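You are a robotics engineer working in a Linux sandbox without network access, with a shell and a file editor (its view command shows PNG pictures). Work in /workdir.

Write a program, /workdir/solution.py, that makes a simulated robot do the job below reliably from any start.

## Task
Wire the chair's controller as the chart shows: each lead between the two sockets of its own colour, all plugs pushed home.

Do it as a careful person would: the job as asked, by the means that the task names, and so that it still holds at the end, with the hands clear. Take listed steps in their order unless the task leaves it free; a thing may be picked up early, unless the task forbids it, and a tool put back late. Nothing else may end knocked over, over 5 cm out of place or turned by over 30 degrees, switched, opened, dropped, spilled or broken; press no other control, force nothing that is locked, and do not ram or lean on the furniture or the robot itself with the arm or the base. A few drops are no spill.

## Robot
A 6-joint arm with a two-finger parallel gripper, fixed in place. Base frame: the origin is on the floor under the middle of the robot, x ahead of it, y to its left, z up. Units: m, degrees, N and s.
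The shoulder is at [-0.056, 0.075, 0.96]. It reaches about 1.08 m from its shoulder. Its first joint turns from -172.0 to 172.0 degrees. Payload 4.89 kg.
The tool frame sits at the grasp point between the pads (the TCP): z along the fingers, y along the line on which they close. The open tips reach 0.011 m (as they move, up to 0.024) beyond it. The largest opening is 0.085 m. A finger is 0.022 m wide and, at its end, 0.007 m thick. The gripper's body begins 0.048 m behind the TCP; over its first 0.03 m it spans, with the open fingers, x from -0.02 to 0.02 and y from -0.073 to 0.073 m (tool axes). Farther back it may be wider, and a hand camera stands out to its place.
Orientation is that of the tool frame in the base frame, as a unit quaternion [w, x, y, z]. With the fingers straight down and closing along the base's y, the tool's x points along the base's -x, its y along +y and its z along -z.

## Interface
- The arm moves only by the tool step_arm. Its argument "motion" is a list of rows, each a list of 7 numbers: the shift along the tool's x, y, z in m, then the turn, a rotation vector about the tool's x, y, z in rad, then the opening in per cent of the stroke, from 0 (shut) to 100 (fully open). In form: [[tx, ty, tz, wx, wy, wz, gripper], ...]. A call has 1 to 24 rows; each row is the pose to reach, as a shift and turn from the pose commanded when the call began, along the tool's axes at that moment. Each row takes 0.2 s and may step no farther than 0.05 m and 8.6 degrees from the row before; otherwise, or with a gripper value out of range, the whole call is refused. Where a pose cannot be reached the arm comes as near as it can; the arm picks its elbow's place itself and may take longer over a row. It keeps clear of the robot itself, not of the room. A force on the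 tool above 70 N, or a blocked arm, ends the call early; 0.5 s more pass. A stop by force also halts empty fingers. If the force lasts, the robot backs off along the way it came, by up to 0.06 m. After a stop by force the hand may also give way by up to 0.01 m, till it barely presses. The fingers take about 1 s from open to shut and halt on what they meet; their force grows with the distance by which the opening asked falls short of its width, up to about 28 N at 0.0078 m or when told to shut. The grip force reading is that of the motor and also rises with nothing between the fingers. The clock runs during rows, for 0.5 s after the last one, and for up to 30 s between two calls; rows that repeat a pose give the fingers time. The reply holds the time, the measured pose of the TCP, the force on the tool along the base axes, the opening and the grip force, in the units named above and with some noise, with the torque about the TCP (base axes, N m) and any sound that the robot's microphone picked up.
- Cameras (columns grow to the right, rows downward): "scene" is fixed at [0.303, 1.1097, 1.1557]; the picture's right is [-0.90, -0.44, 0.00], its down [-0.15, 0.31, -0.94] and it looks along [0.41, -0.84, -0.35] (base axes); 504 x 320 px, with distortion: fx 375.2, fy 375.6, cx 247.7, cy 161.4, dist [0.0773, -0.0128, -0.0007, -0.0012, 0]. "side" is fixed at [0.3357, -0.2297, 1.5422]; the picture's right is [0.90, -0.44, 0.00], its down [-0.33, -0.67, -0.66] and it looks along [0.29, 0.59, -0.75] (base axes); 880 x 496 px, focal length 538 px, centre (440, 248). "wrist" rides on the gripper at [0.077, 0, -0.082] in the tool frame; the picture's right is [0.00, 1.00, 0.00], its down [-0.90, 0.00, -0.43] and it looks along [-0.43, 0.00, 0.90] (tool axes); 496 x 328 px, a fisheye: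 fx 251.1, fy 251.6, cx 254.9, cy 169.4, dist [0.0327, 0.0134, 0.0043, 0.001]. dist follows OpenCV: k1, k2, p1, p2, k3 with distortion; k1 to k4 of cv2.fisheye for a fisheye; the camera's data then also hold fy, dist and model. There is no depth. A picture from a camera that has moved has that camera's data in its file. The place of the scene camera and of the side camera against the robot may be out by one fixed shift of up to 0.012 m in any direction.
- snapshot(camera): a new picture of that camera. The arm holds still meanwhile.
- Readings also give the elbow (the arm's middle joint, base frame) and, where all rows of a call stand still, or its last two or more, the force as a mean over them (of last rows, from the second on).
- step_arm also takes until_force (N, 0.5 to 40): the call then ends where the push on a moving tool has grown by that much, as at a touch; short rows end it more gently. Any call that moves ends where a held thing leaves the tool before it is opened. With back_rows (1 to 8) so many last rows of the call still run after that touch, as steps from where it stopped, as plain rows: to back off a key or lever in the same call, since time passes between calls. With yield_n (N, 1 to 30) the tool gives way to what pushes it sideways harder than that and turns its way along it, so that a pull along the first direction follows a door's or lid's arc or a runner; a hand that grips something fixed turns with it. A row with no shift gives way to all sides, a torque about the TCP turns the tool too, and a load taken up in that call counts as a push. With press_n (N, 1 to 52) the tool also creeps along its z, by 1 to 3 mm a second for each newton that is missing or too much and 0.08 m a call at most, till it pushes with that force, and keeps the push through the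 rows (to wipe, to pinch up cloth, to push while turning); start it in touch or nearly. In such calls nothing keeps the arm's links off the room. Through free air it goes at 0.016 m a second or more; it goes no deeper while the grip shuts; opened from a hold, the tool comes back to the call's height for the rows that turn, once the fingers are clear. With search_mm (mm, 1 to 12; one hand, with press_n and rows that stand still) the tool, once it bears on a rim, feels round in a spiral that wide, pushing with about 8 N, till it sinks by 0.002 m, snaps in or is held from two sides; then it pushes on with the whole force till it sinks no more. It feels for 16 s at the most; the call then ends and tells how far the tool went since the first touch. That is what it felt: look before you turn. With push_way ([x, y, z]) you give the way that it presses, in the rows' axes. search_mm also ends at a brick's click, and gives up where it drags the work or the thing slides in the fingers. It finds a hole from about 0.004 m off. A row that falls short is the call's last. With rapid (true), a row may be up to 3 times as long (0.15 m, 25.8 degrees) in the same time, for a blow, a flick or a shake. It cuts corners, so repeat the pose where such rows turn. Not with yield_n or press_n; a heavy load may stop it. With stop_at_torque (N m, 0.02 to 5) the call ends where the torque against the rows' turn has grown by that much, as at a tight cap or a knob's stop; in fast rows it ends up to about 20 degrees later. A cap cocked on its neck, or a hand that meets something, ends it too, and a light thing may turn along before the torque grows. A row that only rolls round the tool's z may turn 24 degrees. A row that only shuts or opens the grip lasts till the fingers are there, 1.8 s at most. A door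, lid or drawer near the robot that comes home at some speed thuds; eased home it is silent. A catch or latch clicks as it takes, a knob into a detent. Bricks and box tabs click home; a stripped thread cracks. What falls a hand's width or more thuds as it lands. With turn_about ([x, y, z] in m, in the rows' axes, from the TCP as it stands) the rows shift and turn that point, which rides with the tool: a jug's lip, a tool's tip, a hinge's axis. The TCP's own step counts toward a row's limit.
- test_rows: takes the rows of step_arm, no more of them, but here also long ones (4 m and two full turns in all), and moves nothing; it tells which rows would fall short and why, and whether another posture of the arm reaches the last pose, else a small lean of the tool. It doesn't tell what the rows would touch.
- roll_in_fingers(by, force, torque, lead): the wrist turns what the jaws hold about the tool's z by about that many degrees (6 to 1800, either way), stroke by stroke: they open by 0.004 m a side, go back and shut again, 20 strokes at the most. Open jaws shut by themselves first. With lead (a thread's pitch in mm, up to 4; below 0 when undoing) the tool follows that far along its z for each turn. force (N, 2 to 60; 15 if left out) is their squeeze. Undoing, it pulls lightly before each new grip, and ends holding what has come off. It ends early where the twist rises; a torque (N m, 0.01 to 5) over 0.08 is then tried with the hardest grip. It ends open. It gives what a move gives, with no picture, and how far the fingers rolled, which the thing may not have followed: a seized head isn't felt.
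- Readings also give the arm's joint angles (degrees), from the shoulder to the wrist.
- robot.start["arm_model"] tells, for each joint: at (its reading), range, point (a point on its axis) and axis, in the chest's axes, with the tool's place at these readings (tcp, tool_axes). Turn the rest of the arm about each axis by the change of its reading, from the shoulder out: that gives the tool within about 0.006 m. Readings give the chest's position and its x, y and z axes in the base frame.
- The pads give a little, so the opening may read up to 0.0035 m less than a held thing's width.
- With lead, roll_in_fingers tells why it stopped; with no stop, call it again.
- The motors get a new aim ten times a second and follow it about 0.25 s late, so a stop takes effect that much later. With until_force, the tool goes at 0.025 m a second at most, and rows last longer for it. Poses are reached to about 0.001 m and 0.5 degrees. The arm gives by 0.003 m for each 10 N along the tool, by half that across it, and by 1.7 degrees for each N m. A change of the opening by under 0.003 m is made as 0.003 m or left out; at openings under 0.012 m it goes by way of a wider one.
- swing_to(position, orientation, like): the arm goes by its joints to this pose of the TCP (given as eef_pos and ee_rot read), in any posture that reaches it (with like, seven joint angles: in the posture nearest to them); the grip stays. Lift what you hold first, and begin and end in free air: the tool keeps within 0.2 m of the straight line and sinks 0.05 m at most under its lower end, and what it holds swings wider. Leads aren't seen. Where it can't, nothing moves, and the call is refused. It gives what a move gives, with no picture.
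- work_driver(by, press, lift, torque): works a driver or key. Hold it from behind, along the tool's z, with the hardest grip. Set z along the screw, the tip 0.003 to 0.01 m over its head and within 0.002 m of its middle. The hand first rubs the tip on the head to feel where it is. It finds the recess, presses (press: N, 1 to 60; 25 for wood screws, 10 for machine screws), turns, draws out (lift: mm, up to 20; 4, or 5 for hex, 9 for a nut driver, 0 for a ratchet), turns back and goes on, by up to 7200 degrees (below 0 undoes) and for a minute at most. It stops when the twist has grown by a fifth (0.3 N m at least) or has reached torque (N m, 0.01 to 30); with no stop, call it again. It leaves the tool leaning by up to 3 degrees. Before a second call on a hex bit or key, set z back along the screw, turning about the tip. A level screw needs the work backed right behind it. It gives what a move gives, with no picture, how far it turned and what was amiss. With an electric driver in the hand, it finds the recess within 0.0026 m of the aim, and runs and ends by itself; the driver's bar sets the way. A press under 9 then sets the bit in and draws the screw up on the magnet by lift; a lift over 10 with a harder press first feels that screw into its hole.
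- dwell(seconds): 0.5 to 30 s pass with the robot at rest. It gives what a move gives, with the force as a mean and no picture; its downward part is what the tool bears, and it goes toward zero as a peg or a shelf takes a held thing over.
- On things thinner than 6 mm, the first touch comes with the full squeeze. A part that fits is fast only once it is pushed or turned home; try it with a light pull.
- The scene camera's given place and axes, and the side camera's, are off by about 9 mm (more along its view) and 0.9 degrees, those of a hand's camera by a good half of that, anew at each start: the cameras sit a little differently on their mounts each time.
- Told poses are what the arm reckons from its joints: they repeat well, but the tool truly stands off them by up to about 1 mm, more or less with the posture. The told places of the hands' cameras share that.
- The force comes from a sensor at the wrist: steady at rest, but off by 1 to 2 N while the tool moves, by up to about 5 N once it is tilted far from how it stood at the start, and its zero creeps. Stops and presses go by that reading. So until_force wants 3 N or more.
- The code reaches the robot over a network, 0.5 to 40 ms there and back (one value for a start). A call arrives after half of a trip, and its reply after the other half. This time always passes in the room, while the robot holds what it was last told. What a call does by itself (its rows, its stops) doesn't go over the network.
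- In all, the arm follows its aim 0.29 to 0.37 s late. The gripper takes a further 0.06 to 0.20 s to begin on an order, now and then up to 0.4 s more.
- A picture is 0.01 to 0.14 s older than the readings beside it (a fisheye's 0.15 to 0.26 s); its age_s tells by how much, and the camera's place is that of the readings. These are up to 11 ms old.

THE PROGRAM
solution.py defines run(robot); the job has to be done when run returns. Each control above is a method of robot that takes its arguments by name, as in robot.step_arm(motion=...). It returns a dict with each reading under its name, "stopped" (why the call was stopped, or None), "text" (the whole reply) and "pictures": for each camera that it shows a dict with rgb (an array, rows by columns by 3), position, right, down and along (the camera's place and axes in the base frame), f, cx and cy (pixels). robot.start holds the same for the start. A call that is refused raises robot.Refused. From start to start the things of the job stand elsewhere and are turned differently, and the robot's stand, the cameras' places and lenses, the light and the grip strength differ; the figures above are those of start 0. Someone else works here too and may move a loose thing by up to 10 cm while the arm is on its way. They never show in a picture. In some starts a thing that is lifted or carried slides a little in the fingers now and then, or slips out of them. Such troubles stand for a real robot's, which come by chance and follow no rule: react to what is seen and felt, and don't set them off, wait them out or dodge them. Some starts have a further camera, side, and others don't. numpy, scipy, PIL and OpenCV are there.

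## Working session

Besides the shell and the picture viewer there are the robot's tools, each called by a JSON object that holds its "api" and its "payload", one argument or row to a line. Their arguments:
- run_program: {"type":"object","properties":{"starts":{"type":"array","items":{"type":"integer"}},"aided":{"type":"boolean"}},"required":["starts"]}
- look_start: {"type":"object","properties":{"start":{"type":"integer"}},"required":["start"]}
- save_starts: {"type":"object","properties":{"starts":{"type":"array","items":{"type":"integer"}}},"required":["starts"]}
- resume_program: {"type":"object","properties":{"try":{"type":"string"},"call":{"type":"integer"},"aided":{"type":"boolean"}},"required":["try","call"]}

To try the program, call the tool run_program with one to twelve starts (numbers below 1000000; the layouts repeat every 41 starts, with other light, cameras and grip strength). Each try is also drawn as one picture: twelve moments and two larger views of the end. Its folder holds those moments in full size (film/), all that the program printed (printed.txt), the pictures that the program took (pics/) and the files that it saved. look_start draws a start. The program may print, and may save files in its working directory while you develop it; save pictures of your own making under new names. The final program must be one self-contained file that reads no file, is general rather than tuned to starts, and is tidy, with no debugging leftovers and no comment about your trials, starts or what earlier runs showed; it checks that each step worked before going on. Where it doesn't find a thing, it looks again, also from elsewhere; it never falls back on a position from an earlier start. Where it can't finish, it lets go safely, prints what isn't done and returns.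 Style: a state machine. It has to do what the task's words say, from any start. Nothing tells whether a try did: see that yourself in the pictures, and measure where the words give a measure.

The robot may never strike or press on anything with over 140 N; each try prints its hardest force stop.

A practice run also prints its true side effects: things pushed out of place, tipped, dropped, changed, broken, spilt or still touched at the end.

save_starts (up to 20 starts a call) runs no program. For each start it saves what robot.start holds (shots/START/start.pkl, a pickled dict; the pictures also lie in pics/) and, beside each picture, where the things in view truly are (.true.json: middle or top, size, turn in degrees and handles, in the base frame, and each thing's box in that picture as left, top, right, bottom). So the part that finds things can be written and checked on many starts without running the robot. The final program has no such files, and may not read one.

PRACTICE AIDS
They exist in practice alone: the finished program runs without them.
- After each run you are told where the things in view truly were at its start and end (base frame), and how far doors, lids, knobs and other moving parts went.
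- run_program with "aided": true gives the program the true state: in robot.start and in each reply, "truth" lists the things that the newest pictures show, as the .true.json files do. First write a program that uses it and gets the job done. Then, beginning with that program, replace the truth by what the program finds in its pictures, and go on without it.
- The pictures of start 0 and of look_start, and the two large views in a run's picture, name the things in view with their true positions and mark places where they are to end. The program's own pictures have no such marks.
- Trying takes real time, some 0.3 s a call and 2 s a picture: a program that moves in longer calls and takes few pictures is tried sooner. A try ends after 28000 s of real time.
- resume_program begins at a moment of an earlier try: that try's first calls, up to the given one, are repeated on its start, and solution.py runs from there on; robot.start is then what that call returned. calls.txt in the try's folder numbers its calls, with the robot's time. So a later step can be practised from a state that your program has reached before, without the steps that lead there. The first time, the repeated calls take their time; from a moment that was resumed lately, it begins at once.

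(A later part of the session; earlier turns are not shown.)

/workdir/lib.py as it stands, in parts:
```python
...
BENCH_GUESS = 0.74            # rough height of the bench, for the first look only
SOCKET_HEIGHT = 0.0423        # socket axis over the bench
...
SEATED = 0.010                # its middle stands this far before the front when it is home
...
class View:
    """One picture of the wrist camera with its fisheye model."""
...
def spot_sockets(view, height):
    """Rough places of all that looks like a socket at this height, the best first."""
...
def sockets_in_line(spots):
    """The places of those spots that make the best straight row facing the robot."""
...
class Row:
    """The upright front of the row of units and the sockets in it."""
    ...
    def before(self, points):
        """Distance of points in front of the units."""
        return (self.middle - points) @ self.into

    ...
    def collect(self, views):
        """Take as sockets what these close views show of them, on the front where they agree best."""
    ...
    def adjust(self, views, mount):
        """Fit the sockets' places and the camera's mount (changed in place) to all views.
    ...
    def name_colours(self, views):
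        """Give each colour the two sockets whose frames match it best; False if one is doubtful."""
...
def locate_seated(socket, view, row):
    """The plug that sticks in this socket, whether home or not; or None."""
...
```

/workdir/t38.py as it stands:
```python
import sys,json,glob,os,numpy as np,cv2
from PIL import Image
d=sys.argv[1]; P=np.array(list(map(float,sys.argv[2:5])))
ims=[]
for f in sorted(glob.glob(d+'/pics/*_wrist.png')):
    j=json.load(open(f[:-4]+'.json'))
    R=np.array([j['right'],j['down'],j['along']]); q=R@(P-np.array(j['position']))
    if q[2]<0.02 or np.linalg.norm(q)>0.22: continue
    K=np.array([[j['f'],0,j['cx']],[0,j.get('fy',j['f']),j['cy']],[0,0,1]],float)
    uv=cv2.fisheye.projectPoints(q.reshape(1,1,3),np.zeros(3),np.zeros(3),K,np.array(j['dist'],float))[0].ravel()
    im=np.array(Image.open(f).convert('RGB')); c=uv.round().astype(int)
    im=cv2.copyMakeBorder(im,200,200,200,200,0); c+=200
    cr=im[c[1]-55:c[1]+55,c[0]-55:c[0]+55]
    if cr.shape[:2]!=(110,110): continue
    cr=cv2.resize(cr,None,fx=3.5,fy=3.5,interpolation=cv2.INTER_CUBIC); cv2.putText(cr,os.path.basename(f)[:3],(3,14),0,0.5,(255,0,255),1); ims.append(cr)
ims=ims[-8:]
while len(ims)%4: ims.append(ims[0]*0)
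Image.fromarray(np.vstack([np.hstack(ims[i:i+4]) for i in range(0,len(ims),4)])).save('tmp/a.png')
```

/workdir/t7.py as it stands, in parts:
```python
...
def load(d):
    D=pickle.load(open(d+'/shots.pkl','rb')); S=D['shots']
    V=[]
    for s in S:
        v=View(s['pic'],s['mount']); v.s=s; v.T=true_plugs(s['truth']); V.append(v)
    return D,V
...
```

{"api": "run_program", "payload": {
  "starts": [548,549,550,551,552,556,559,566,568,571,582,609]
}}

```text
start 548: the program ran to its end; ended at 668 s after 419 calls; force stops 0; side effects: none; picture: runs/052_start548/film.png
truly, at the start (base frame, m): red lead middle [0.536, 0.362, 0.743]; red plug middle [0.653, 0.299, 0.747], turned -95.0 degrees; red plug middle [0.662, 0.403, 0.747], turned -95.0 degrees; blue lead middle [0.572, 0.512, 0.743]; blue plug middle [0.687, 0.446, 0.747], turned -97.0 degrees; blue plug middle [0.7, 0.549, 0.747], turned -97.0 degrees; yellow lead middle [0.609, 0.192, 0.745]; yellow plug middle [0.713, 0.277, 0.747], turned -66.0 degrees; yellow plug middle [0.736, 0.187, 0.747], turned -73.0 degrees; green lead middle [0.632, 0.092, 0.743]; green plug middle [0.762, 0.089, 0.747], turned -115.0 degrees; green plug middle [0.723, -0.005, 0.747], turned -112.0 degrees; white lead middle [0.515, 0.003, 0.743]; white plug middle [0.638, 0.054, 0.747], turned -88.0 degrees; white plug middle [0.635, -0.051, 0.747], turned -92.0 degrees
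truly, at the end (base frame, m): red lead middle [0.68, 0.338, 0.761]; red plug middle [0.8, 0.284, 0.782], turned -90.0 degrees; red plug middle [0.8, 0.395, 0.782], turned -90.0 degrees; blue lead middle [0.704, 0.389, 0.771]; blue plug middle [0.8, 0.242, 0.782], turned -90.0 degrees; blue plug middle [0.8, 0.536, 0.782], turned -90.0 degrees; yellow lead middle [0.681, 0.097, 0.761]; yellow plug middle [0.8, 0.159, 0.782], turned -90.0 degrees; yellow plug middle [0.8, 0.036, 0.782], turned -90.0 degrees; green lead middle [0.701, 0.058, 0.765]; green plug middle [0.8, 0.2, 0.782], turned -90.0 degrees; green plug middle [0.8, -0.058, 0.782], turned -90.0 degrees; white lead middle [0.699, -0.007, 0.763]; white plug middle [0.8, 0.116, 0.782], turned -90.0 degrees; white plug middle [0.8, -0.15, 0.782], turned -90.0 degrees; limit switch middle [1.006, 0.702, 0.753], turned -90.0 degrees
A white plug may have come loose.
A white plug is not home.
All leads are wired.

start 549: the program ran to its end; ended at 619 s after 381 calls; force stops 0; side effects: none; picture: runs/052_start549/film.png
truly, at the start (base frame, m): red lead middle [0.526, 0.429, 0.743]; red plug middle [0.629, 0.345, 0.747], turned -107.0 degrees; red plug middle [0.658, 0.444, 0.747], turned -107.0 degrees; blue lead middle [0.535, 0.61, 0.743]; blue plug middle [0.665, 0.588, 0.747], turned -77.0 degrees; blue plug middle [0.641, 0.689, 0.747], turned -77.0 degrees; yellow lead middle [0.537, 0.187, 0.743]; yellow plug middle [0.623, 0.192, 0.747], turned -79.0 degrees; yellow plug middle [0.643, 0.09, 0.747], turned -79.0 degrees; green lead middle [0.432, 0.059, 0.743]; green plug middle [0.515, 0.163, 0.747], turned -62.0 degrees; green plug middle [0.564, 0.072, 0.747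], turned -62.0 degrees; white lead middle [0.504, -0.047, 0.743]; white plug middle [0.624, 0.009, 0.747], turned -88.0 degrees; white plug middle [0.628, -0.095, 0.747], turned -88.0 degrees; wiring chart middle [0.965, 0.31, 0.873], turned -93.0 degrees
truly, at the end (base frame, m): red lead middle [0.58, 0.388, 0.761]; red plug middle [0.7, 0.334, 0.782], turned -90.0 degrees; red plug middle [0.7, 0.445, 0.782], turned -90.0 degrees; blue lead middle [0.604, 0.439, 0.771]; blue plug middle [0.7, 0.292, 0.782], turned -90.0 degrees; blue plug middle [0.7, 0.585, 0.782], turned -90.0 degrees; yellow lead middle [0.609, 0.201, 0.763]; yellow plug middle [0.7, 0.208, 0.782], turned -90.0 degrees; yellow plug middle [0.7, 0.085, 0.782], turned -90.0 degrees; green lead middle [0.598, 0.125, 0.761]; green plug middle [0.7, 0.25, 0.782], turned -90.0 degrees; green plug middle [0.7, -0.008, 0.782], turned -90.0 degrees; white lead middle [0.598, 0.034, 0.763]; white plug middle [0.7, 0.166, 0.782], turned -90.0 degrees; white plug middle [0.7, -0.1, 0.782], turned -90.0 degrees; limit switch middle [0.906, 0.752, 0.753], turned -90.0 degrees
All leads are wired.

start 550: the program ran to its end; ended at 657 s after 394 calls; force stops 0; side effects: none; picture: runs/052_start550/film.png
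truly, at the start (base frame, m): red lead middle [0.611, 0.427, 0.744]; red plug middle [0.738, 0.383, 0.747], turned -88.0 degrees; red plug middle [0.728, 0.487, 0.747], turned -88.0 degrees; blue lead middle [0.585, 0.663, 0.743]; blue plug middle [0.668, 0.559, 0.747], turned -118.0 degrees; blue plug middle [0.717, 0.651, 0.747], turned -118.0 degrees; yellow lead middle [0.613, 0.406, 0.743]; yellow plug middle [0.748, 0.434, 0.747], turned -102.0 degrees; yellow plug middle [0.717, 0.334, 0.747], turned -99.0 degrees; green lead middle [0.537, 0.137, 0.743]; green plug middle [0.634, 0.228, 0.747], turned -70.0 degrees; green plug middle [0.669, 0.13, 0.747], turned -72.0 degrees; white lead middle [0.622, 0.04, 0.743]; white plug middle [0.753, 0.062, 0.747], turned -104.0 degrees; white plug middle [0.728, -0.039, 0.747], turned -104.0 degrees
truly, at the end (base frame, m): red lead middle [0.68, 0.392, 0.762]; red plug middle [0.8, 0.334, 0.782], turned -90.0 degrees; red plug middle [0.8, 0.446, 0.782], turned -90.0 degrees; blue lead middle [0.704, 0.439, 0.771]; blue plug middle [0.8, 0.293, 0.782], turned -90.0 degrees; blue plug middle [0.8, 0.585, 0.782], turned -90.0 degrees; yellow lead middle [0.681, 0.149, 0.761]; yellow plug middle [0.8, 0.208, 0.782], turned -90.0 degrees; yellow plug middle [0.8, 0.085, 0.782], turned -90.0 degrees; green lead middle [0.697, 0.122, 0.761]; green plug middle [0.8, 0.25, 0.782], turned -89.0 degrees; green plug middle [0.8, -0.008, 0.782], turned -91.0 degrees; white lead middle [0.698, 0.034, 0.761]; white plug middle [0.8, 0.166, 0.782], turned -89.0 degrees; white plug middle [0.8, -0.1, 0.782], turned -91.0 degrees; limit switch middle [1.006, 0.752, 0.753], turned -90.0 degrees
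All leads are wired.

start 551: the program ran to its end; ended at 760 s after 470 calls; force stops 0; side effects: none; picture: runs/052_start551/film.png
truly, at the start (base frame, m): red lead middle [0.595, 0.319, 0.743]; red plug middle [0.709, 0.247, 0.747], turned -98.0 degrees; red plug middle [0.723, 0.35, 0.747], turned -98.0 degrees; blue lead middle [0.637, 0.592, 0.743]; blue plug middle [0.738, 0.507, 0.747], turned -107.0 degrees; blue plug middle [0.769, 0.606, 0.747], turned -107.0 degrees; yellow lead middle [0.582, 0.229, 0.745]; yellow plug middle [0.687, 0.304, 0.747], turned -83.0 degrees; yellow plug middle [0.717, 0.196, 0.747], turned -80.0 degrees; green lead middle [0.569, 0.092, 0.746]; green plug middle [0.618, 0.225, 0.747], turned -38.0 degrees; green plug middle [0.673, 0.146, 0.748], turned -32.0 degrees; white lead middle [0.573, 0.049, 0.743]; white plug middle [0.705, 0.068, 0.747], turned -104.0 degrees; white plug middle [0.677, -0.031, 0.747], turned -105.0 degrees
truly, at the end (base frame, m): red lead middle [0.68, 0.386, 0.762]; red plug middle [0.8, 0.334, 0.782], turned -90.0 degrees; red plug middle [0.8, 0.445, 0.782], turned -90.0 degrees; blue lead middle [0.704, 0.439, 0.771]; blue plug middle [0.8, 0.293, 0.782], turned -91.0 degrees; blue plug middle [0.8, 0.586, 0.782], turned -90.0 degrees; yellow lead middle [0.681, 0.145, 0.762]; yellow plug middle [0.8, 0.208, 0.782], turned -90.0 degrees; yellow plug middle [0.8, 0.085, 0.782], turned -90.0 degrees; green lead middle [0.695, 0.121, 0.766]; green plug middle [0.8, 0.25, 0.782], turned -89.0 degrees; green plug middle [0.8, -0.008, 0.782], turned -91.0 degrees; white lead middle [0.699, 0.034, 0.761]; white plug middle [0.8, 0.166, 0.782], turned -90.0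 degrees; white plug middle [0.8, -0.1, 0.782], turned -90.0 degrees; limit switch middle [1.006, 0.752, 0.753], turned -90.0 degrees
A green plug was put down, to be taken afresh.
All leads are wired.

start 552: the program ran to its end; ended at 955 s after 595 calls; force stops 0; side effects: none; picture: runs/052_start552/film.png
truly, at the start (base frame, m): red lead middle [0.679, 0.468, 0.743]; red plug middle [0.805, 0.426, 0.747], turned -85.0 degrees; red plug middle [0.797, 0.529, 0.747], turned -85.0 degrees; blue lead middle [0.526, 0.506, 0.74]; blue plug middle [0.656, 0.478, 0.747], turned -80.0 degrees; blue plug middle [0.636, 0.58, 0.747], turned -80.0 degrees; yellow lead middle [0.632, 0.298, 0.743]; yellow plug middle [0.755, 0.347, 0.747], turned -92.0 degrees; yellow plug middle [0.752, 0.243, 0.747], turned -92.0 degrees; green lead middle [0.691, 0.137, 0.743]; green plug middle [0.814, 0.187, 0.747], turned -91.0 degrees; green plug middle [0.812, 0.083, 0.747], turned -91.0 degrees; white lead middle [0.591, 0.021, 0.744]; white plug middle [0.691, 0.108, 0.747], turned -71.0 degrees; white plug middle [0.723, 0.012, 0.747], turned -71.0 degrees
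truly, at the end (base frame, m): red lead middle [0.73, 0.436, 0.761]; red plug middle [0.85, 0.385, 0.782], turned -90.0 degrees; red plug middle [0.85, 0.496, 0.782], turned -90.0 degrees; blue lead middle [0.754, 0.489, 0.771]; blue plug middle [0.85, 0.343, 0.782], turned -90.0 degrees; blue plug middle [0.85, 0.635, 0.782], turned -89.0 degrees; yellow lead middle [0.731, 0.198, 0.761]; yellow plug middle [0.85, 0.259, 0.782], turned -90.0 degrees; yellow plug middle [0.85, 0.136, 0.782], turned -90.0 degrees; green lead middle [0.746, 0.17, 0.764]; green plug middle [0.85, 0.3, 0.782], turned -90.0 degrees; green plug middle [0.85, 0.042, 0.782], turned -90.0 degrees; white lead middle [0.747, 0.084, 0.767]; white plug middle [0.85, 0.216, 0.782], turned -90.0 degrees; white plug middle [0.85, -0.05, 0.782], turned -90.0 degrees; parts bin middle [1.13, 0.8, 0.782], turned -92.0 degrees
A white plug has left the fingers.
A white plug was put down, to be taken afresh.
A green plug may have come loose.
A green plug is not home.
A white plug was put down, to be taken afresh.
A green plug may have come loose.
A green plug is not home.
A white plug lay awkwardly and had to be moved by its cord.
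A green plug may have come loose.
A green plug is not home.
All leads are wired.

start 556: the program ran to its end; ended at 642 s after 414 calls; force stops 0; side effects: none; picture: runs/052_start556/film.png
truly, at the start (base frame, m): red lead middle [0.588, 0.401, 0.745]; red plug middle [0.72, 0.407, 0.747], turned -67.0 degrees; red plug middle [0.678, 0.499, 0.747], turned -65.0 degrees; blue lead middle [0.613, 0.644, 0.743]; blue plug middle [0.743, 0.672, 0.747], turned -54.0 degrees; blue plug middle [0.682, 0.757, 0.747], turned -54.0 degrees; yellow lead middle [0.619, 0.333, 0.743]; yellow plug middle [0.751, 0.338, 0.747], turned -111.0 degrees; yellow plug middle [0.713, 0.241, 0.747], turned -111.0 degrees; green lead middle [0.481, 0.357, 0.741]; green plug middle [0.604, 0.41, 0.748], turned -89.0 degrees; green plug middle [0.6, 0.304, 0.747], turned -90.0 degrees; white lead middle [0.597, 0.05, 0.743]; white plug middle [0.699, 0.135, 0.747], turned -73.0 degrees; white plug middle [0.729, 0.035, 0.747], turned -73.0 degrees
truly, at the end (base frame, m): red lead middle [0.681, 0.532, 0.761]; red plug middle [0.8, 0.484, 0.782], turned -90.0 degrees; red plug middle [0.8, 0.596, 0.782], turned -90.0 degrees; blue lead middle [0.704, 0.589, 0.77]; blue plug middle [0.8, 0.443, 0.782], turned -91.0 degrees; blue plug middle [0.8, 0.736, 0.782], turned -90.0 degrees; yellow lead middle [0.681, 0.296, 0.761]; yellow plug middle [0.8, 0.358, 0.782], turned -90.0 degrees; yellow plug middle [0.8, 0.236, 0.782], turned -90.0 degrees; green lead middle [0.695, 0.272, 0.768]; green plug middle [0.8, 0.4, 0.782], turned -90.0 degrees; green plug middle [0.8, 0.143, 0.782], turned -90.0 degrees; white lead middle [0.697, 0.184, 0.766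]; white plug middle [0.8, 0.316, 0.782], turned -90.0 degrees; white plug middle [0.8, 0.05, 0.782], turned -90.0 degrees; parts bin middle [1.08, 0.9, 0.782], turned -92.0 degrees
All leads are wired.

start 559: the program ran to its end; ended at 748 s after 459 calls; force stops 0; side effects: none; picture: runs/052_start559/film.png
truly, at the start (base frame, m): red lead middle [0.485, 0.406, 0.741]; red plug middle [0.611, 0.363, 0.748], turned -83.0 degrees; red plug middle [0.599, 0.483, 0.747], turned -78.0 degrees; blue lead middle [0.482, 0.669, 0.741]; blue plug middle [0.601, 0.611, 0.747], turned -93.0 degrees; blue plug middle [0.607, 0.715, 0.747], turned -93.0 degrees; yellow lead middle [0.597, 0.339, 0.743]; yellow plug middle [0.71, 0.406, 0.747], turned -82.0 degrees; yellow plug middle [0.725, 0.303, 0.747], turned -83.0 degrees; green lead middle [0.566, 0.19, 0.743]; green plug middle [0.692, 0.233, 0.747], turned -94.0 degrees; green plug middle [0.684, 0.13, 0.747], turned -94.0 degrees; white lead middle [0.561, 0.041, 0.743]; white plug middle [0.694, 0.042, 0.747], turned -113.0 degrees; white plug middle [0.654, -0.054, 0.747], turned -113.0 degrees
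truly, at the end (base frame, m): red lead middle [0.68, 0.492, 0.761]; red plug middle [0.8, 0.434, 0.782], turned -90.0 degrees; red plug middle [0.8, 0.545, 0.782], turned -90.0 degrees; blue lead middle [0.704, 0.539, 0.77]; blue plug middle [0.8, 0.392, 0.782], turned -90.0 degrees; blue plug middle [0.8, 0.685, 0.782], turned -90.0 degrees; yellow lead middle [0.681, 0.247, 0.761]; yellow plug middle [0.8, 0.308, 0.782], turned -90.0 degrees; yellow plug middle [0.8, 0.185, 0.782], turned -90.0 degrees; green lead middle [0.696, 0.222, 0.765]; green plug middle [0.8, 0.35, 0.782], turned -90.0 degrees; green plug middle [0.8, 0.092, 0.782], turned -90.0 degrees; white lead middle [0.697, 0.135, 0.768]; white plug middle [0.8, 0.266, 0.782], turned -90.0 degrees; white plug middle [0.8, 0.0, 0.782], turned -90.0 degrees; parts bin middle [1.08, 0.85, 0.782], turned -92.0 degrees
A red plug is not home.
A blue plug was put down, to be taken afresh.
A blue plug is not home.
All leads are wired.

start 566: the program ran to its end; ended at 670 s after 405 calls; force stops 0; side effects: none; picture: runs/052_start566/film.png
truly, at the start (base frame, m): red lead middle [0.633, 0.356, 0.748]; red plug middle [0.753, 0.298, 0.747], turned -73.0 degrees; red plug middle [0.723, 0.397, 0.747], turned -73.0 degrees; blue lead middle [0.562, 0.461, 0.744]; blue plug middle [0.659, 0.367, 0.748], turned -112.0 degrees; blue plug middle [0.693, 0.466, 0.747], turned -111.0 degrees; yellow lead middle [0.662, 0.192, 0.743]; yellow plug middle [0.786, 0.238, 0.747], turned -93.0 degrees; yellow plug middle [0.781, 0.134, 0.747], turned -93.0 degrees; green lead middle [0.561, 0.099, 0.743]; green plug middle [0.651, 0.197, 0.747], turned -66.0 degrees; green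 plug middle [0.693, 0.1, 0.747], turned -66.0 degrees; white lead middle [0.69, -0.244, 0.743]; white plug middle [0.766, -0.135, 0.747], turned -58.0 degrees; white plug middle [0.821, -0.223, 0.747], turned -58.0 degrees
truly, at the end (base frame, m): red lead middle [0.754, 0.379, 0.764]; red plug middle [0.85, 0.284, 0.782], turned -90.0 degrees; red plug middle [0.85, 0.396, 0.782], turned -90.0 degrees; blue lead middle [0.755, 0.389, 0.767]; blue plug middle [0.85, 0.243, 0.782], turned -90.0 degrees; blue plug middle [0.85, 0.536, 0.782], turned -90.0 degrees; yellow lead middle [0.732, 0.09, 0.761]; yellow plug middle [0.85, 0.158, 0.782], turned -90.0 degrees; yellow plug middle [0.85, 0.035, 0.782], turned -90.0 degrees; green lead middle [0.745, 0.075, 0.767]; green plug middle [0.85, 0.201, 0.782], turned -90.0 degrees; green plug middle [0.85, -0.058, 0.782], turned -91.0 degrees; white lead middle [0.748, -0.018, 0.764]; white plug middle [0.85, 0.116, 0.782], turned -89.0 degrees; white plug middle [0.85, -0.15, 0.782], turned -91.0 degrees; limit switch middle [1.056, 0.702, 0.753], turned -90.0 degrees
A green plug is not home.
All leads are wired.

start 568: the program ran to its end; ended at 870 s after 509 calls; force stops 0; side effects: none; picture: runs/052_start568/film.png
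truly, at the start (base frame, m): red lead middle [0.674, 0.414, 0.745]; red plug middle [0.793, 0.359, 0.747], turned -92.0 degrees; red plug middle [0.796, 0.463, 0.747], turned -92.0 degrees; blue lead middle [0.576, 0.604, 0.743]; blue plug middle [0.689, 0.535, 0.747], turned -98.0 degrees; blue plug middle [0.704, 0.638, 0.747], turned -98.0 degrees; yellow lead middle [0.617, 0.28, 0.743]; yellow plug middle [0.705, 0.379, 0.747], turned -64.0 degrees; yellow plug middle [0.75, 0.284, 0.747], turned -66.0 degrees; green lead middle [0.612, 0.225, 0.746]; green plug middle [0.745, 0.228, 0.748], turned -112.0 degrees; green plug middle [0.706, 0.132, 0.747], turned -111.0 degrees; white lead middle [0.634, 0.118, 0.745]; white plug middle [0.751, 0.177, 0.747], turned -89.0 degrees; white plug middle [0.76, 0.074, 0.747], turned -86.0 degrees
truly, at the end (base frame, m): red lead middle [0.732, 0.487, 0.762]; red plug middle [0.85, 0.434, 0.782], turned -90.0 degrees; red plug middle [0.85, 0.545, 0.782], turned -90.0 degrees; blue lead middle [0.754, 0.539, 0.771]; blue plug middle [0.85, 0.392, 0.782], turned -90.0 degrees; blue plug middle [0.85, 0.685, 0.782], turned -89.0 degrees; yellow lead middle [0.731, 0.248, 0.761]; yellow plug middle [0.85, 0.308, 0.782], turned -90.0 degrees; yellow plug middle [0.85, 0.185, 0.782], turned -90.0 degrees; green lead middle [0.745, 0.22, 0.768]; green plug middle [0.85, 0.35, 0.782], turned -90.0 degrees; green plug middle [0.85, 0.092, 0.782], turned -90.0 degrees; white lead middle [0.749, 0.134, 0.761]; white plug middle [0.85, 0.266, 0.782], turned -90.0 degrees; white plug middle [0.85, 0.0, 0.782], turned -90.0 degrees; parts bin middle [1.13, 0.85, 0.782], turned -92.0 degrees
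A blue plug was put down, to be taken afresh.
A white plug may have come loose.
A white plug is not home.
A white plug may have come loose.
A white plug is not home.
All leads are wired.

start 571: the program ran to its end; ended at 669 s after 417 calls; force stops 0; side effects: none; picture: runs/052_start571/film.png
truly, at the start (base frame, m): red lead middle [0.547, 0.352, 0.742]; red plug middle [0.669, 0.303, 0.747], turned -89.0 degrees; red plug middle [0.668, 0.406, 0.747], turned -89.0 degrees; blue lead middle [0.563, 0.621, 0.743]; blue plug middle [0.672, 0.546, 0.747], turned -101.0 degrees; blue plug middle [0.693, 0.648, 0.747], turned -101.0 degrees; yellow lead middle [0.678, 0.432, 0.743]; yellow plug middle [0.807, 0.46, 0.747], turned -101.0 degrees; yellow plug middle [0.788, 0.358, 0.747], turned -101.0 degrees; green lead middle [0.634, 0.254, 0.748]; green plug middle [0.758, 0.287, 0.747], turned -96.0 degrees; green plug middle [0.747, 0.184, 0.747], turned -96.0 degrees; white lead middle [0.651, 0.03, 0.743]; white plug middle [0.775, 0.078, 0.747], turned -92.0 degrees; white plug middle [0.771, -0.026, 0.747], turned -92.0 degrees
truly, at the end (base frame, m): red lead middle [0.73, 0.442, 0.762]; red plug middle [0.85, 0.384, 0.782], turned -90.0 degrees; red plug middle [0.85, 0.495, 0.782], turned -90.0 degrees; blue lead middle [0.756, 0.489, 0.765]; blue plug middle [0.85, 0.342, 0.782], turned -91.0 degrees; blue plug middle [0.85, 0.635, 0.782], turned -90.0 degrees; yellow lead middle [0.731, 0.196, 0.763]; yellow plug middle [0.85, 0.258, 0.782], turned -90.0 degrees; yellow plug middle [0.85, 0.135, 0.782], turned -90.0 degrees; green lead middle [0.747, 0.175, 0.765]; green plug middle [0.85, 0.3, 0.782], turned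 -89.0 degrees; green plug middle [0.85, 0.042, 0.782], turned -91.0 degrees; white lead middle [0.749, 0.084, 0.761]; white plug middle [0.85, 0.216, 0.782], turned -90.0 degrees; white plug middle [0.85, -0.05, 0.782], turned -90.0 degrees; parts bin middle [1.13, 0.8, 0.782], turned -92.0 degrees
A red plug lay awkwardly and had to be moved by its cord.
All leads are wired.

start 582: the program ran to its end; ended at 700 s after 449 calls; force stops 0; side effects: none; picture: runs/052_start582/film.png
truly, at the start (base frame, m): red lead middle [0.494, 0.441, 0.743]; red plug middle [0.601, 0.361, 0.747], turned -104.0 degrees; red plug middle [0.625, 0.462, 0.747], turned -104.0 degrees; blue lead middle [0.599, 0.531, 0.743]; blue plug middle [0.707, 0.443, 0.747], turned -97.0 degrees; blue plug middle [0.719, 0.546, 0.747], turned -97.0 degrees; yellow lead middle [0.571, 0.234, 0.743]; yellow plug middle [0.673, 0.311, 0.747], turned -72.0 degrees; yellow plug middle [0.705, 0.212, 0.747], turned -72.0 degrees; green lead middle [0.488, 0.07, 0.743]; green plug middle [0.582, 0.164, 0.747], turned -68.0 degrees; green plug middle [0.621, 0.068, 0.747], turned -68.0 degrees; white lead middle [0.595, -0.175, 0.743]; white plug middle [0.689, -0.082, 0.747], turned -68.0 degrees; white plug middle [0.727, -0.179, 0.747], turned -68.0 degrees
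truly, at the end (base frame, m): red lead middle [0.63, 0.386, 0.762]; red plug middle [0.75, 0.334, 0.782], turned -90.0 degrees; red plug middle [0.75, 0.446, 0.782], turned -90.0 degrees; blue lead middle [0.655, 0.447, 0.768]; blue plug middle [0.75, 0.293, 0.782], turned -90.0 degrees; blue plug middle [0.75, 0.585, 0.782], turned -90.0 degrees; yellow lead middle [0.631, 0.152, 0.761]; yellow plug middle [0.75, 0.208, 0.782], turned -90.0 degrees; yellow plug middle [0.75, 0.085, 0.782], turned -90.0 degrees; green lead middle [0.645, 0.122, 0.765]; green plug middle [0.75, 0.25, 0.782], turned -89.0 degrees; green plug middle [0.75, -0.008, 0.782], turned -90.0 degrees; white lead middle [0.647, 0.034, 0.767]; white plug middle [0.75, 0.166, 0.782], turned -90.0 degrees; white plug middle [0.75, -0.1, 0.782], turned -90.0 degrees; parts bin middle [1.03, 0.75, 0.782], turned -92.0 degrees
A blue plug may have come loose.
A blue plug is not home.
All leads are wired.

start 609: the program ran to its end; ended at 773 s after 473 calls; force stops 0; side effects: none; picture: runs/052_start609/film.png
truly, at the start (base frame, m): red lead middle [0.674, 0.414, 0.745]; red plug middle [0.793, 0.36, 0.747], turned -92.0 degrees; red plug middle [0.796, 0.464, 0.747], turned -92.0 degrees; blue lead middle [0.575, 0.604, 0.743]; blue plug middle [0.689, 0.535, 0.747], turned -98.0 degrees; blue plug middle [0.703, 0.638, 0.747], turned -98.0 degrees; yellow lead middle [0.617, 0.28, 0.743]; yellow plug middle [0.705, 0.379, 0.747], turned -64.0 degrees; yellow plug middle [0.75, 0.284, 0.747], turned -66.0 degrees; green lead middle [0.612, 0.225, 0.746]; green plug middle [0.745, 0.229, 0.748], turned -112.0 degrees; green plug middle [0.706, 0.132, 0.747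], turned -111.0 degrees; white lead middle [0.634, 0.119, 0.745]; white plug middle [0.751, 0.178, 0.747], turned -89.0 degrees; white plug middle [0.76, 0.074, 0.747], turned -86.0 degrees
truly, at the end (base frame, m): red lead middle [0.732, 0.488, 0.761]; red plug middle [0.85, 0.435, 0.782], turned -90.0 degrees; red plug middle [0.85, 0.546, 0.782], turned -90.0 degrees; blue lead middle [0.753, 0.539, 0.77]; blue plug middle [0.85, 0.393, 0.782], turned -90.0 degrees; blue plug middle [0.849, 0.685, 0.782], turned -89.0 degrees; yellow lead middle [0.732, 0.255, 0.761]; yellow plug middle [0.85, 0.309, 0.782], turned -90.0 degrees; yellow plug middle [0.85, 0.185, 0.782], turned -90.0 degrees; green lead middle [0.745, 0.219, 0.768]; green plug middle [0.85, 0.351, 0.782], turned -90.0 degrees; green plug middle [0.85, 0.093, 0.782], turned -90.0 degrees; white lead middle [0.748, 0.135, 0.761]; white plug middle [0.85, 0.267, 0.782], turned -90.0 degrees; white plug middle [0.85, 0.0, 0.782], turned -90.0 degrees; limit switch middle [1.143, 0.809, 0.753], turned -92.0 degrees
A green plug has left the fingers.
A white plug may have come loose.
A white plug is not home.
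A white plug may have come loose.
A white plug is not home.
All leads are wired.
```

```bash
cd /workdir
cat > t43.py <<'E'
# replay: the across looks of a final-build run at the socket nearest y
from lib import *
import sys, json, glob, os
from PIL import Image
d=sys.argv[1]; y=float(sys.argv[2])
def pic(f):
    p=json.load(open(f[:-4]+'.json')); p['rgb']=np.array(Image.open(f).convert('RGB')); return p
F=sorted(glob.glob(d+'/pics/*_wrist.png'))[1:]
mount=np.zeros(6)
row=Row(sockets_in_line(spot_sockets(View(pic(F[0]),mount),BENCH_GUESS+SOCKET_HEIGHT)))
views=[View(pic(f),mount) for f in F[1:6]]
assert row.collect(views)
views+=[View(pic(f),mount) for f in F[6:10]]
row.adjust(views,mount); row.name_colours(views)
for f in F[10:]:
    v=View(pic(f),mount)
    right=v.told[1][0] if abs(v.told[1][0][2])<0.3 else v.told[1][:,0]
    j=json.load(open(f[:-4]+'.json'))
    if abs(j['right'][0])<0.9 or abs(j['position'][2]-0.93)>0.04: continue
    a=np.array(j['along']); hit=np.array(j['position'])+a*(0.782-j['position'][2])/a[2]
    for so in row.sockets:
        side=1 if so.place[1]>0.075 else -1
        if abs(j['position'][1]+side*0.07-so.place[1])<0.018:
            p=locate_seated(so,v,row)
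            print(os.path.basename(f),so.colour,so.place.round(3),p and (round(float(p.score),2),'gap',round(float(row.before(p.place)-SEATED)*1e3,2),'skew',round(p.heading-row.heading,1)))
E
python3 t43.py runs/052_start609 0.685; python3 t38.py runs/052_start609 0.855 0.685 0.782; grep -v "step_arm\|snapshot" runs/052_start609/calls.txt | head
```

```text
062_wrist.png red [0.861 0.545 0.782] (0.98, 'gap', 0.07, 'skew', -0.5)
106_wrist.png red [0.861 0.434 0.782] (0.96, 'gap', -0.07, 'skew', -0.2)
142_wrist.png white [ 0.861 -0.     0.782] (0.97, 'gap', 0.54, 'skew', -0.2)
178_wrist.png white [0.861 0.266 0.782] (0.99, 'gap', 0.18, 'skew', -0.5)
212_wrist.png yellow [0.861 0.185 0.782] (0.98, 'gap', 0.05, 'skew', -0.4)
250_wrist.png yellow [0.861 0.308 0.782] (0.96, 'gap', -0.01, 'skew', -0.3)
330_wrist.png blue [0.861 0.392 0.782] (0.97, 'gap', 0.15, 'skew', 0.2)
367_wrist.png green [0.861 0.092 0.782] (0.98, 'gap', 0.14, 'skew', -0.8)
395_wrist.png white [ 0.861 -0.     0.782] (0.98, 'gap', 1.39, 'skew', -5.2)
400_wrist.png white [ 0.861 -0.     0.782] (0.98, 'gap', 1.9, 'skew', -5.5)
413_wrist.png white [ 0.861 -0.     0.782] (0.97, 'gap', 0.58, 'skew', -0.2)
446_wrist.png green [0.861 0.35  0.782] (0.97, 'gap', -0.28, 'skew', -0.3)
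450_wrist.png white [ 0.861 -0.     0.782] (0.97, 'gap', 0.64, 'skew', -0.6)
454_wrist.png green [0.861 0.092 0.782] (0.98, 'gap', -0.14, 'skew', -0.6)
458_wrist.png yellow [0.861 0.185 0.782] (0.97, 'gap', 0.1, 'skew', -0.2)
463_wrist.png white [0.861 0.266 0.782] (0.99, 'gap', 0.5, 'skew', 1.6)
467_wrist.png white [0.861 0.266 0.782] (0.99, 'gap', 0.27, 'skew', 1.6)
479_wrist.png white [0.861 0.266 0.782] (0.99, 'gap', 0.31, 'skew', -0.2)
484_wrist.png white [ 0.861 -0.     0.782] (0.97, 'gap', 0.39, 'skew', -0.3)
488_wrist.png green [0.861 0.092 0.782] (0.97, 'gap', 0.2, 'skew', -0.8)
492_wrist.png yellow [0.861 0.185 0.782] (0.97, 'gap', -0.01, 'skew', -0.7)
496_wrist.png white [0.861 0.266 0.782] (0.99, 'gap', 0.09, 'skew', -0.5)
500_wrist.png yellow [0.861 0.308 0.782] (0.96, 'gap', -0.08, 'skew', -0.6)
504_wrist.png green [0.861 0.35  0.782] (0.96, 'gap', -0.28, 'skew', -0.2)
508_wrist.png blue [0.861 0.392 0.782] (0.95, 'gap', 0.17, 'skew', 0.5)
513_wrist.png red [0.861 0.434 0.782] (0.95, 'gap', 0.35, 'skew', 0.0)
517_wrist.png red [0.861 0.545 0.782] (0.98, 'gap', 0.13, 'skew', -0.0)
```

View /workdir/tmp/a.png

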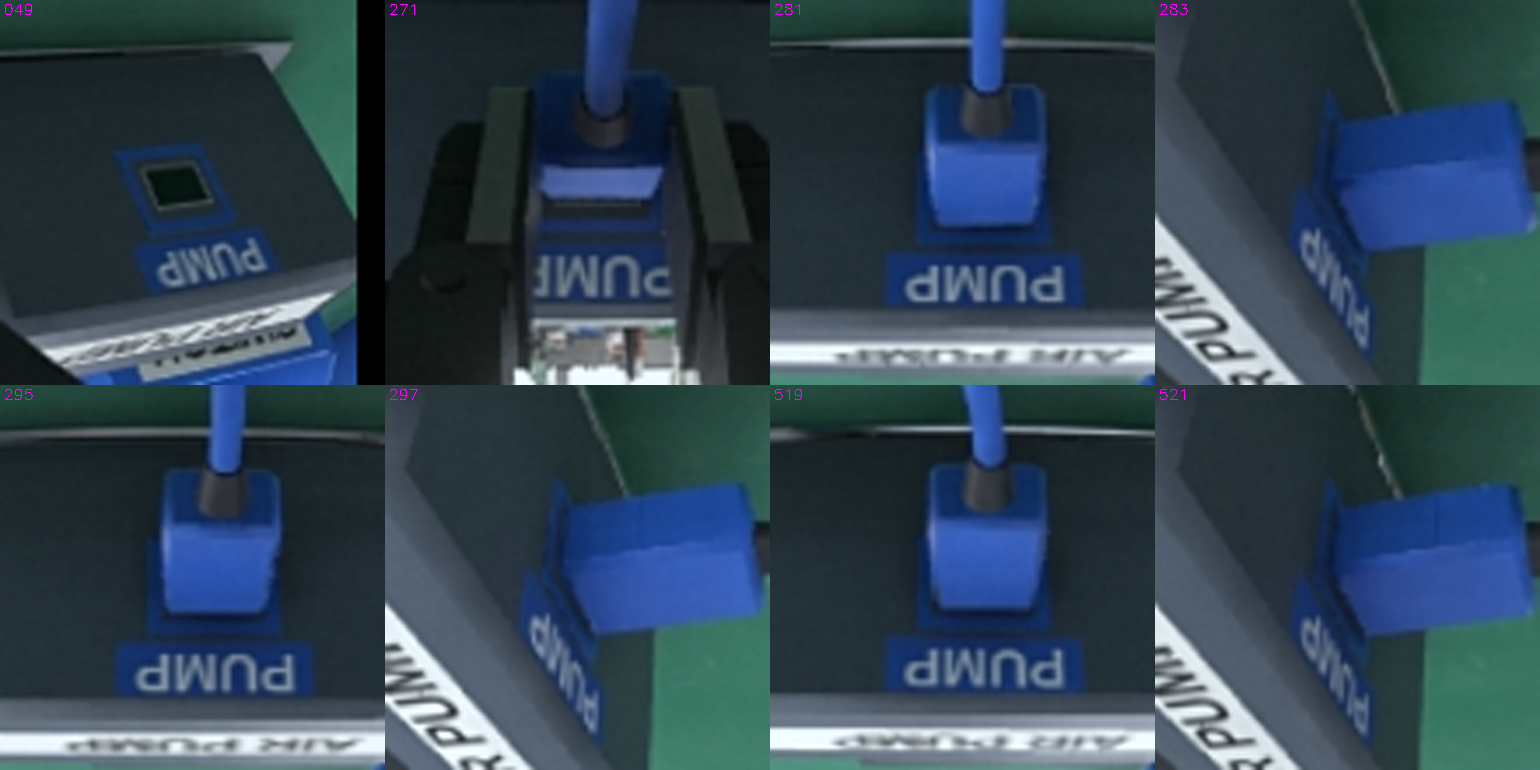

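View /workdir/runs/052_start609/film.png

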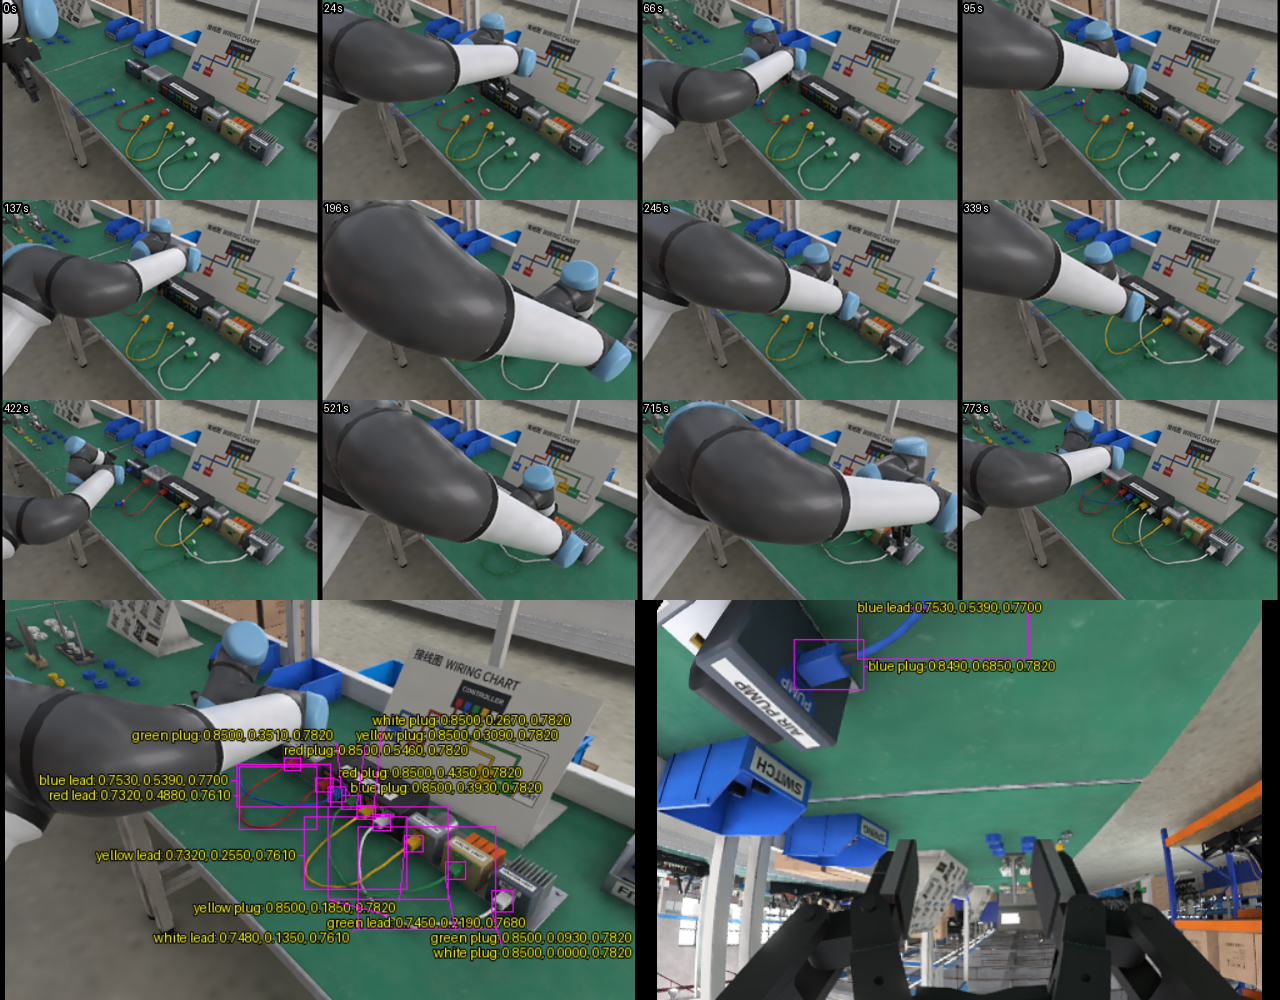

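```bash
cd /workdir && sed '/^for f in F\[10:\]/,$d' t43.py > t44.py && cat >> t44.py <<'E'
so=min(row.sockets,key=lambda s:abs(s.place[1]-y))
for n in sys.argv[3:]:
    p=locate_seated(so,View(pic(f'{d}/pics/{n}_wrist.png'),mount),row)
    print(n,so.colour,round(float(p.score),2),'gap mm',round(float(row.before(p.place)-SEATED)*1e3,2),'skew',round(p.heading-row.heading,1))
E
python3 t44.py runs/052_start609 0.685 283 297 521; cmp solution.py tmp/solution_052.py && echo same; sed -n 1,60p solution.py; grep -n -i "start [0-9]\|trial\|earlier run\|debug\|TODO" solution.py
```

```text
283 blue 1.0 gap mm 0.09 skew 0.5
297 blue 0.99 gap mm 0.23 skew 0.6
521 blue 0.99 gap mm 0.28 skew 0.4
same
"""Wire the chair's controller: plug every lead into the two sockets of its colour.

Only the wrist camera is used. The socket frames serve as landmarks that fix both the
sockets' places and the camera's true mount. Plugs are found by colour and located by
fitting a shape model. The job itself is the state machine in class Job.
"""
import copy
import itertools

import cv2
import numpy as np
from scipy import ndimage
from scipy.optimize import least_squares, linear_sum_assignment
from scipy.spatial.transform import Rotation

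COLOURS = ('red', 'blue', 'yellow', 'green', 'white')
UP = np.array([0.0, 0.0, 1.0])

# The work, in metres.
BENCH_GUESS = 0.74            # rough height of the bench, for the first look only
SOCKET_HEIGHT = 0.0423        # socket axis over the bench
UNIT_HEIGHT = 0.085           # no unit stands taller over the bench
FRAME = (0.026, 0.022, 0.003)  # coloured frame round a socket: width, height, stroke
LABEL_FOOT = 0.0128           # where the label begins, over the socket's axis

# A plug, in its own axes: x toward the nose, y to its left, z up, from the middle of its length.
BODY = np.array([[-0.020, -0.010, -0.007], [0.010, 0.010, 0.007]])
NOSE = np.array([[0.008, -0.007, -0.0045], [0.020, 0.007, 0.0045]])
ROUNDING = (0.0024, 0.0016)    # of the body's and the nose's edges
BOOT = np.array([[-0.020, 0.0045], [-0.030, 0.0031]])  # black cone behind the body: x, radius
CORD_RADIUS = 0.0024
PLUG_WIDTH = 0.020
PLUG_HEIGHT = 0.014
LYING = 0.007                 # height of its axis when it lies on the bench
SEATED = 0.010                # its middle stands this far before the front when it is home
NOSE_DEPTH = NOSE[1, 0] - SEATED  # and the tip of its nose this far behind it
NOSE_IN = 0.0088              # nearer to home than this, the nose is past the socket's rim
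HOME_GAP = 0.0015             # a gap that the camera can tell from none
HOME_SKEW = 1.5               # and such a skew, in degrees
CREEP = 0.0007                # a change of the gap that it can tell
CORD_LENGTH = 0.39            # from boot to boot

# The gripper, in metres.
STROKE = 0.085
FINGER_WIDTH = 0.022
FINGER_THICKNESS = 0.007
TIP_REACH = 0.0232            # of the nearly shut fingers beyond the TCP
WRIST_TURN = 160              # degrees that the hand may face to either side of the arm
SNAG = 4.5                    # force, in newtons, that tells of a lead caught on something


def unit(v):
    return v / (np.linalg.norm(v, axis=-1, keepdims=True) + 1e-12)


def turn(axis, degrees):
    return Rotation.from_euler(axis, degrees, degrees=True).as_matrix()


def rotvec(R):
```

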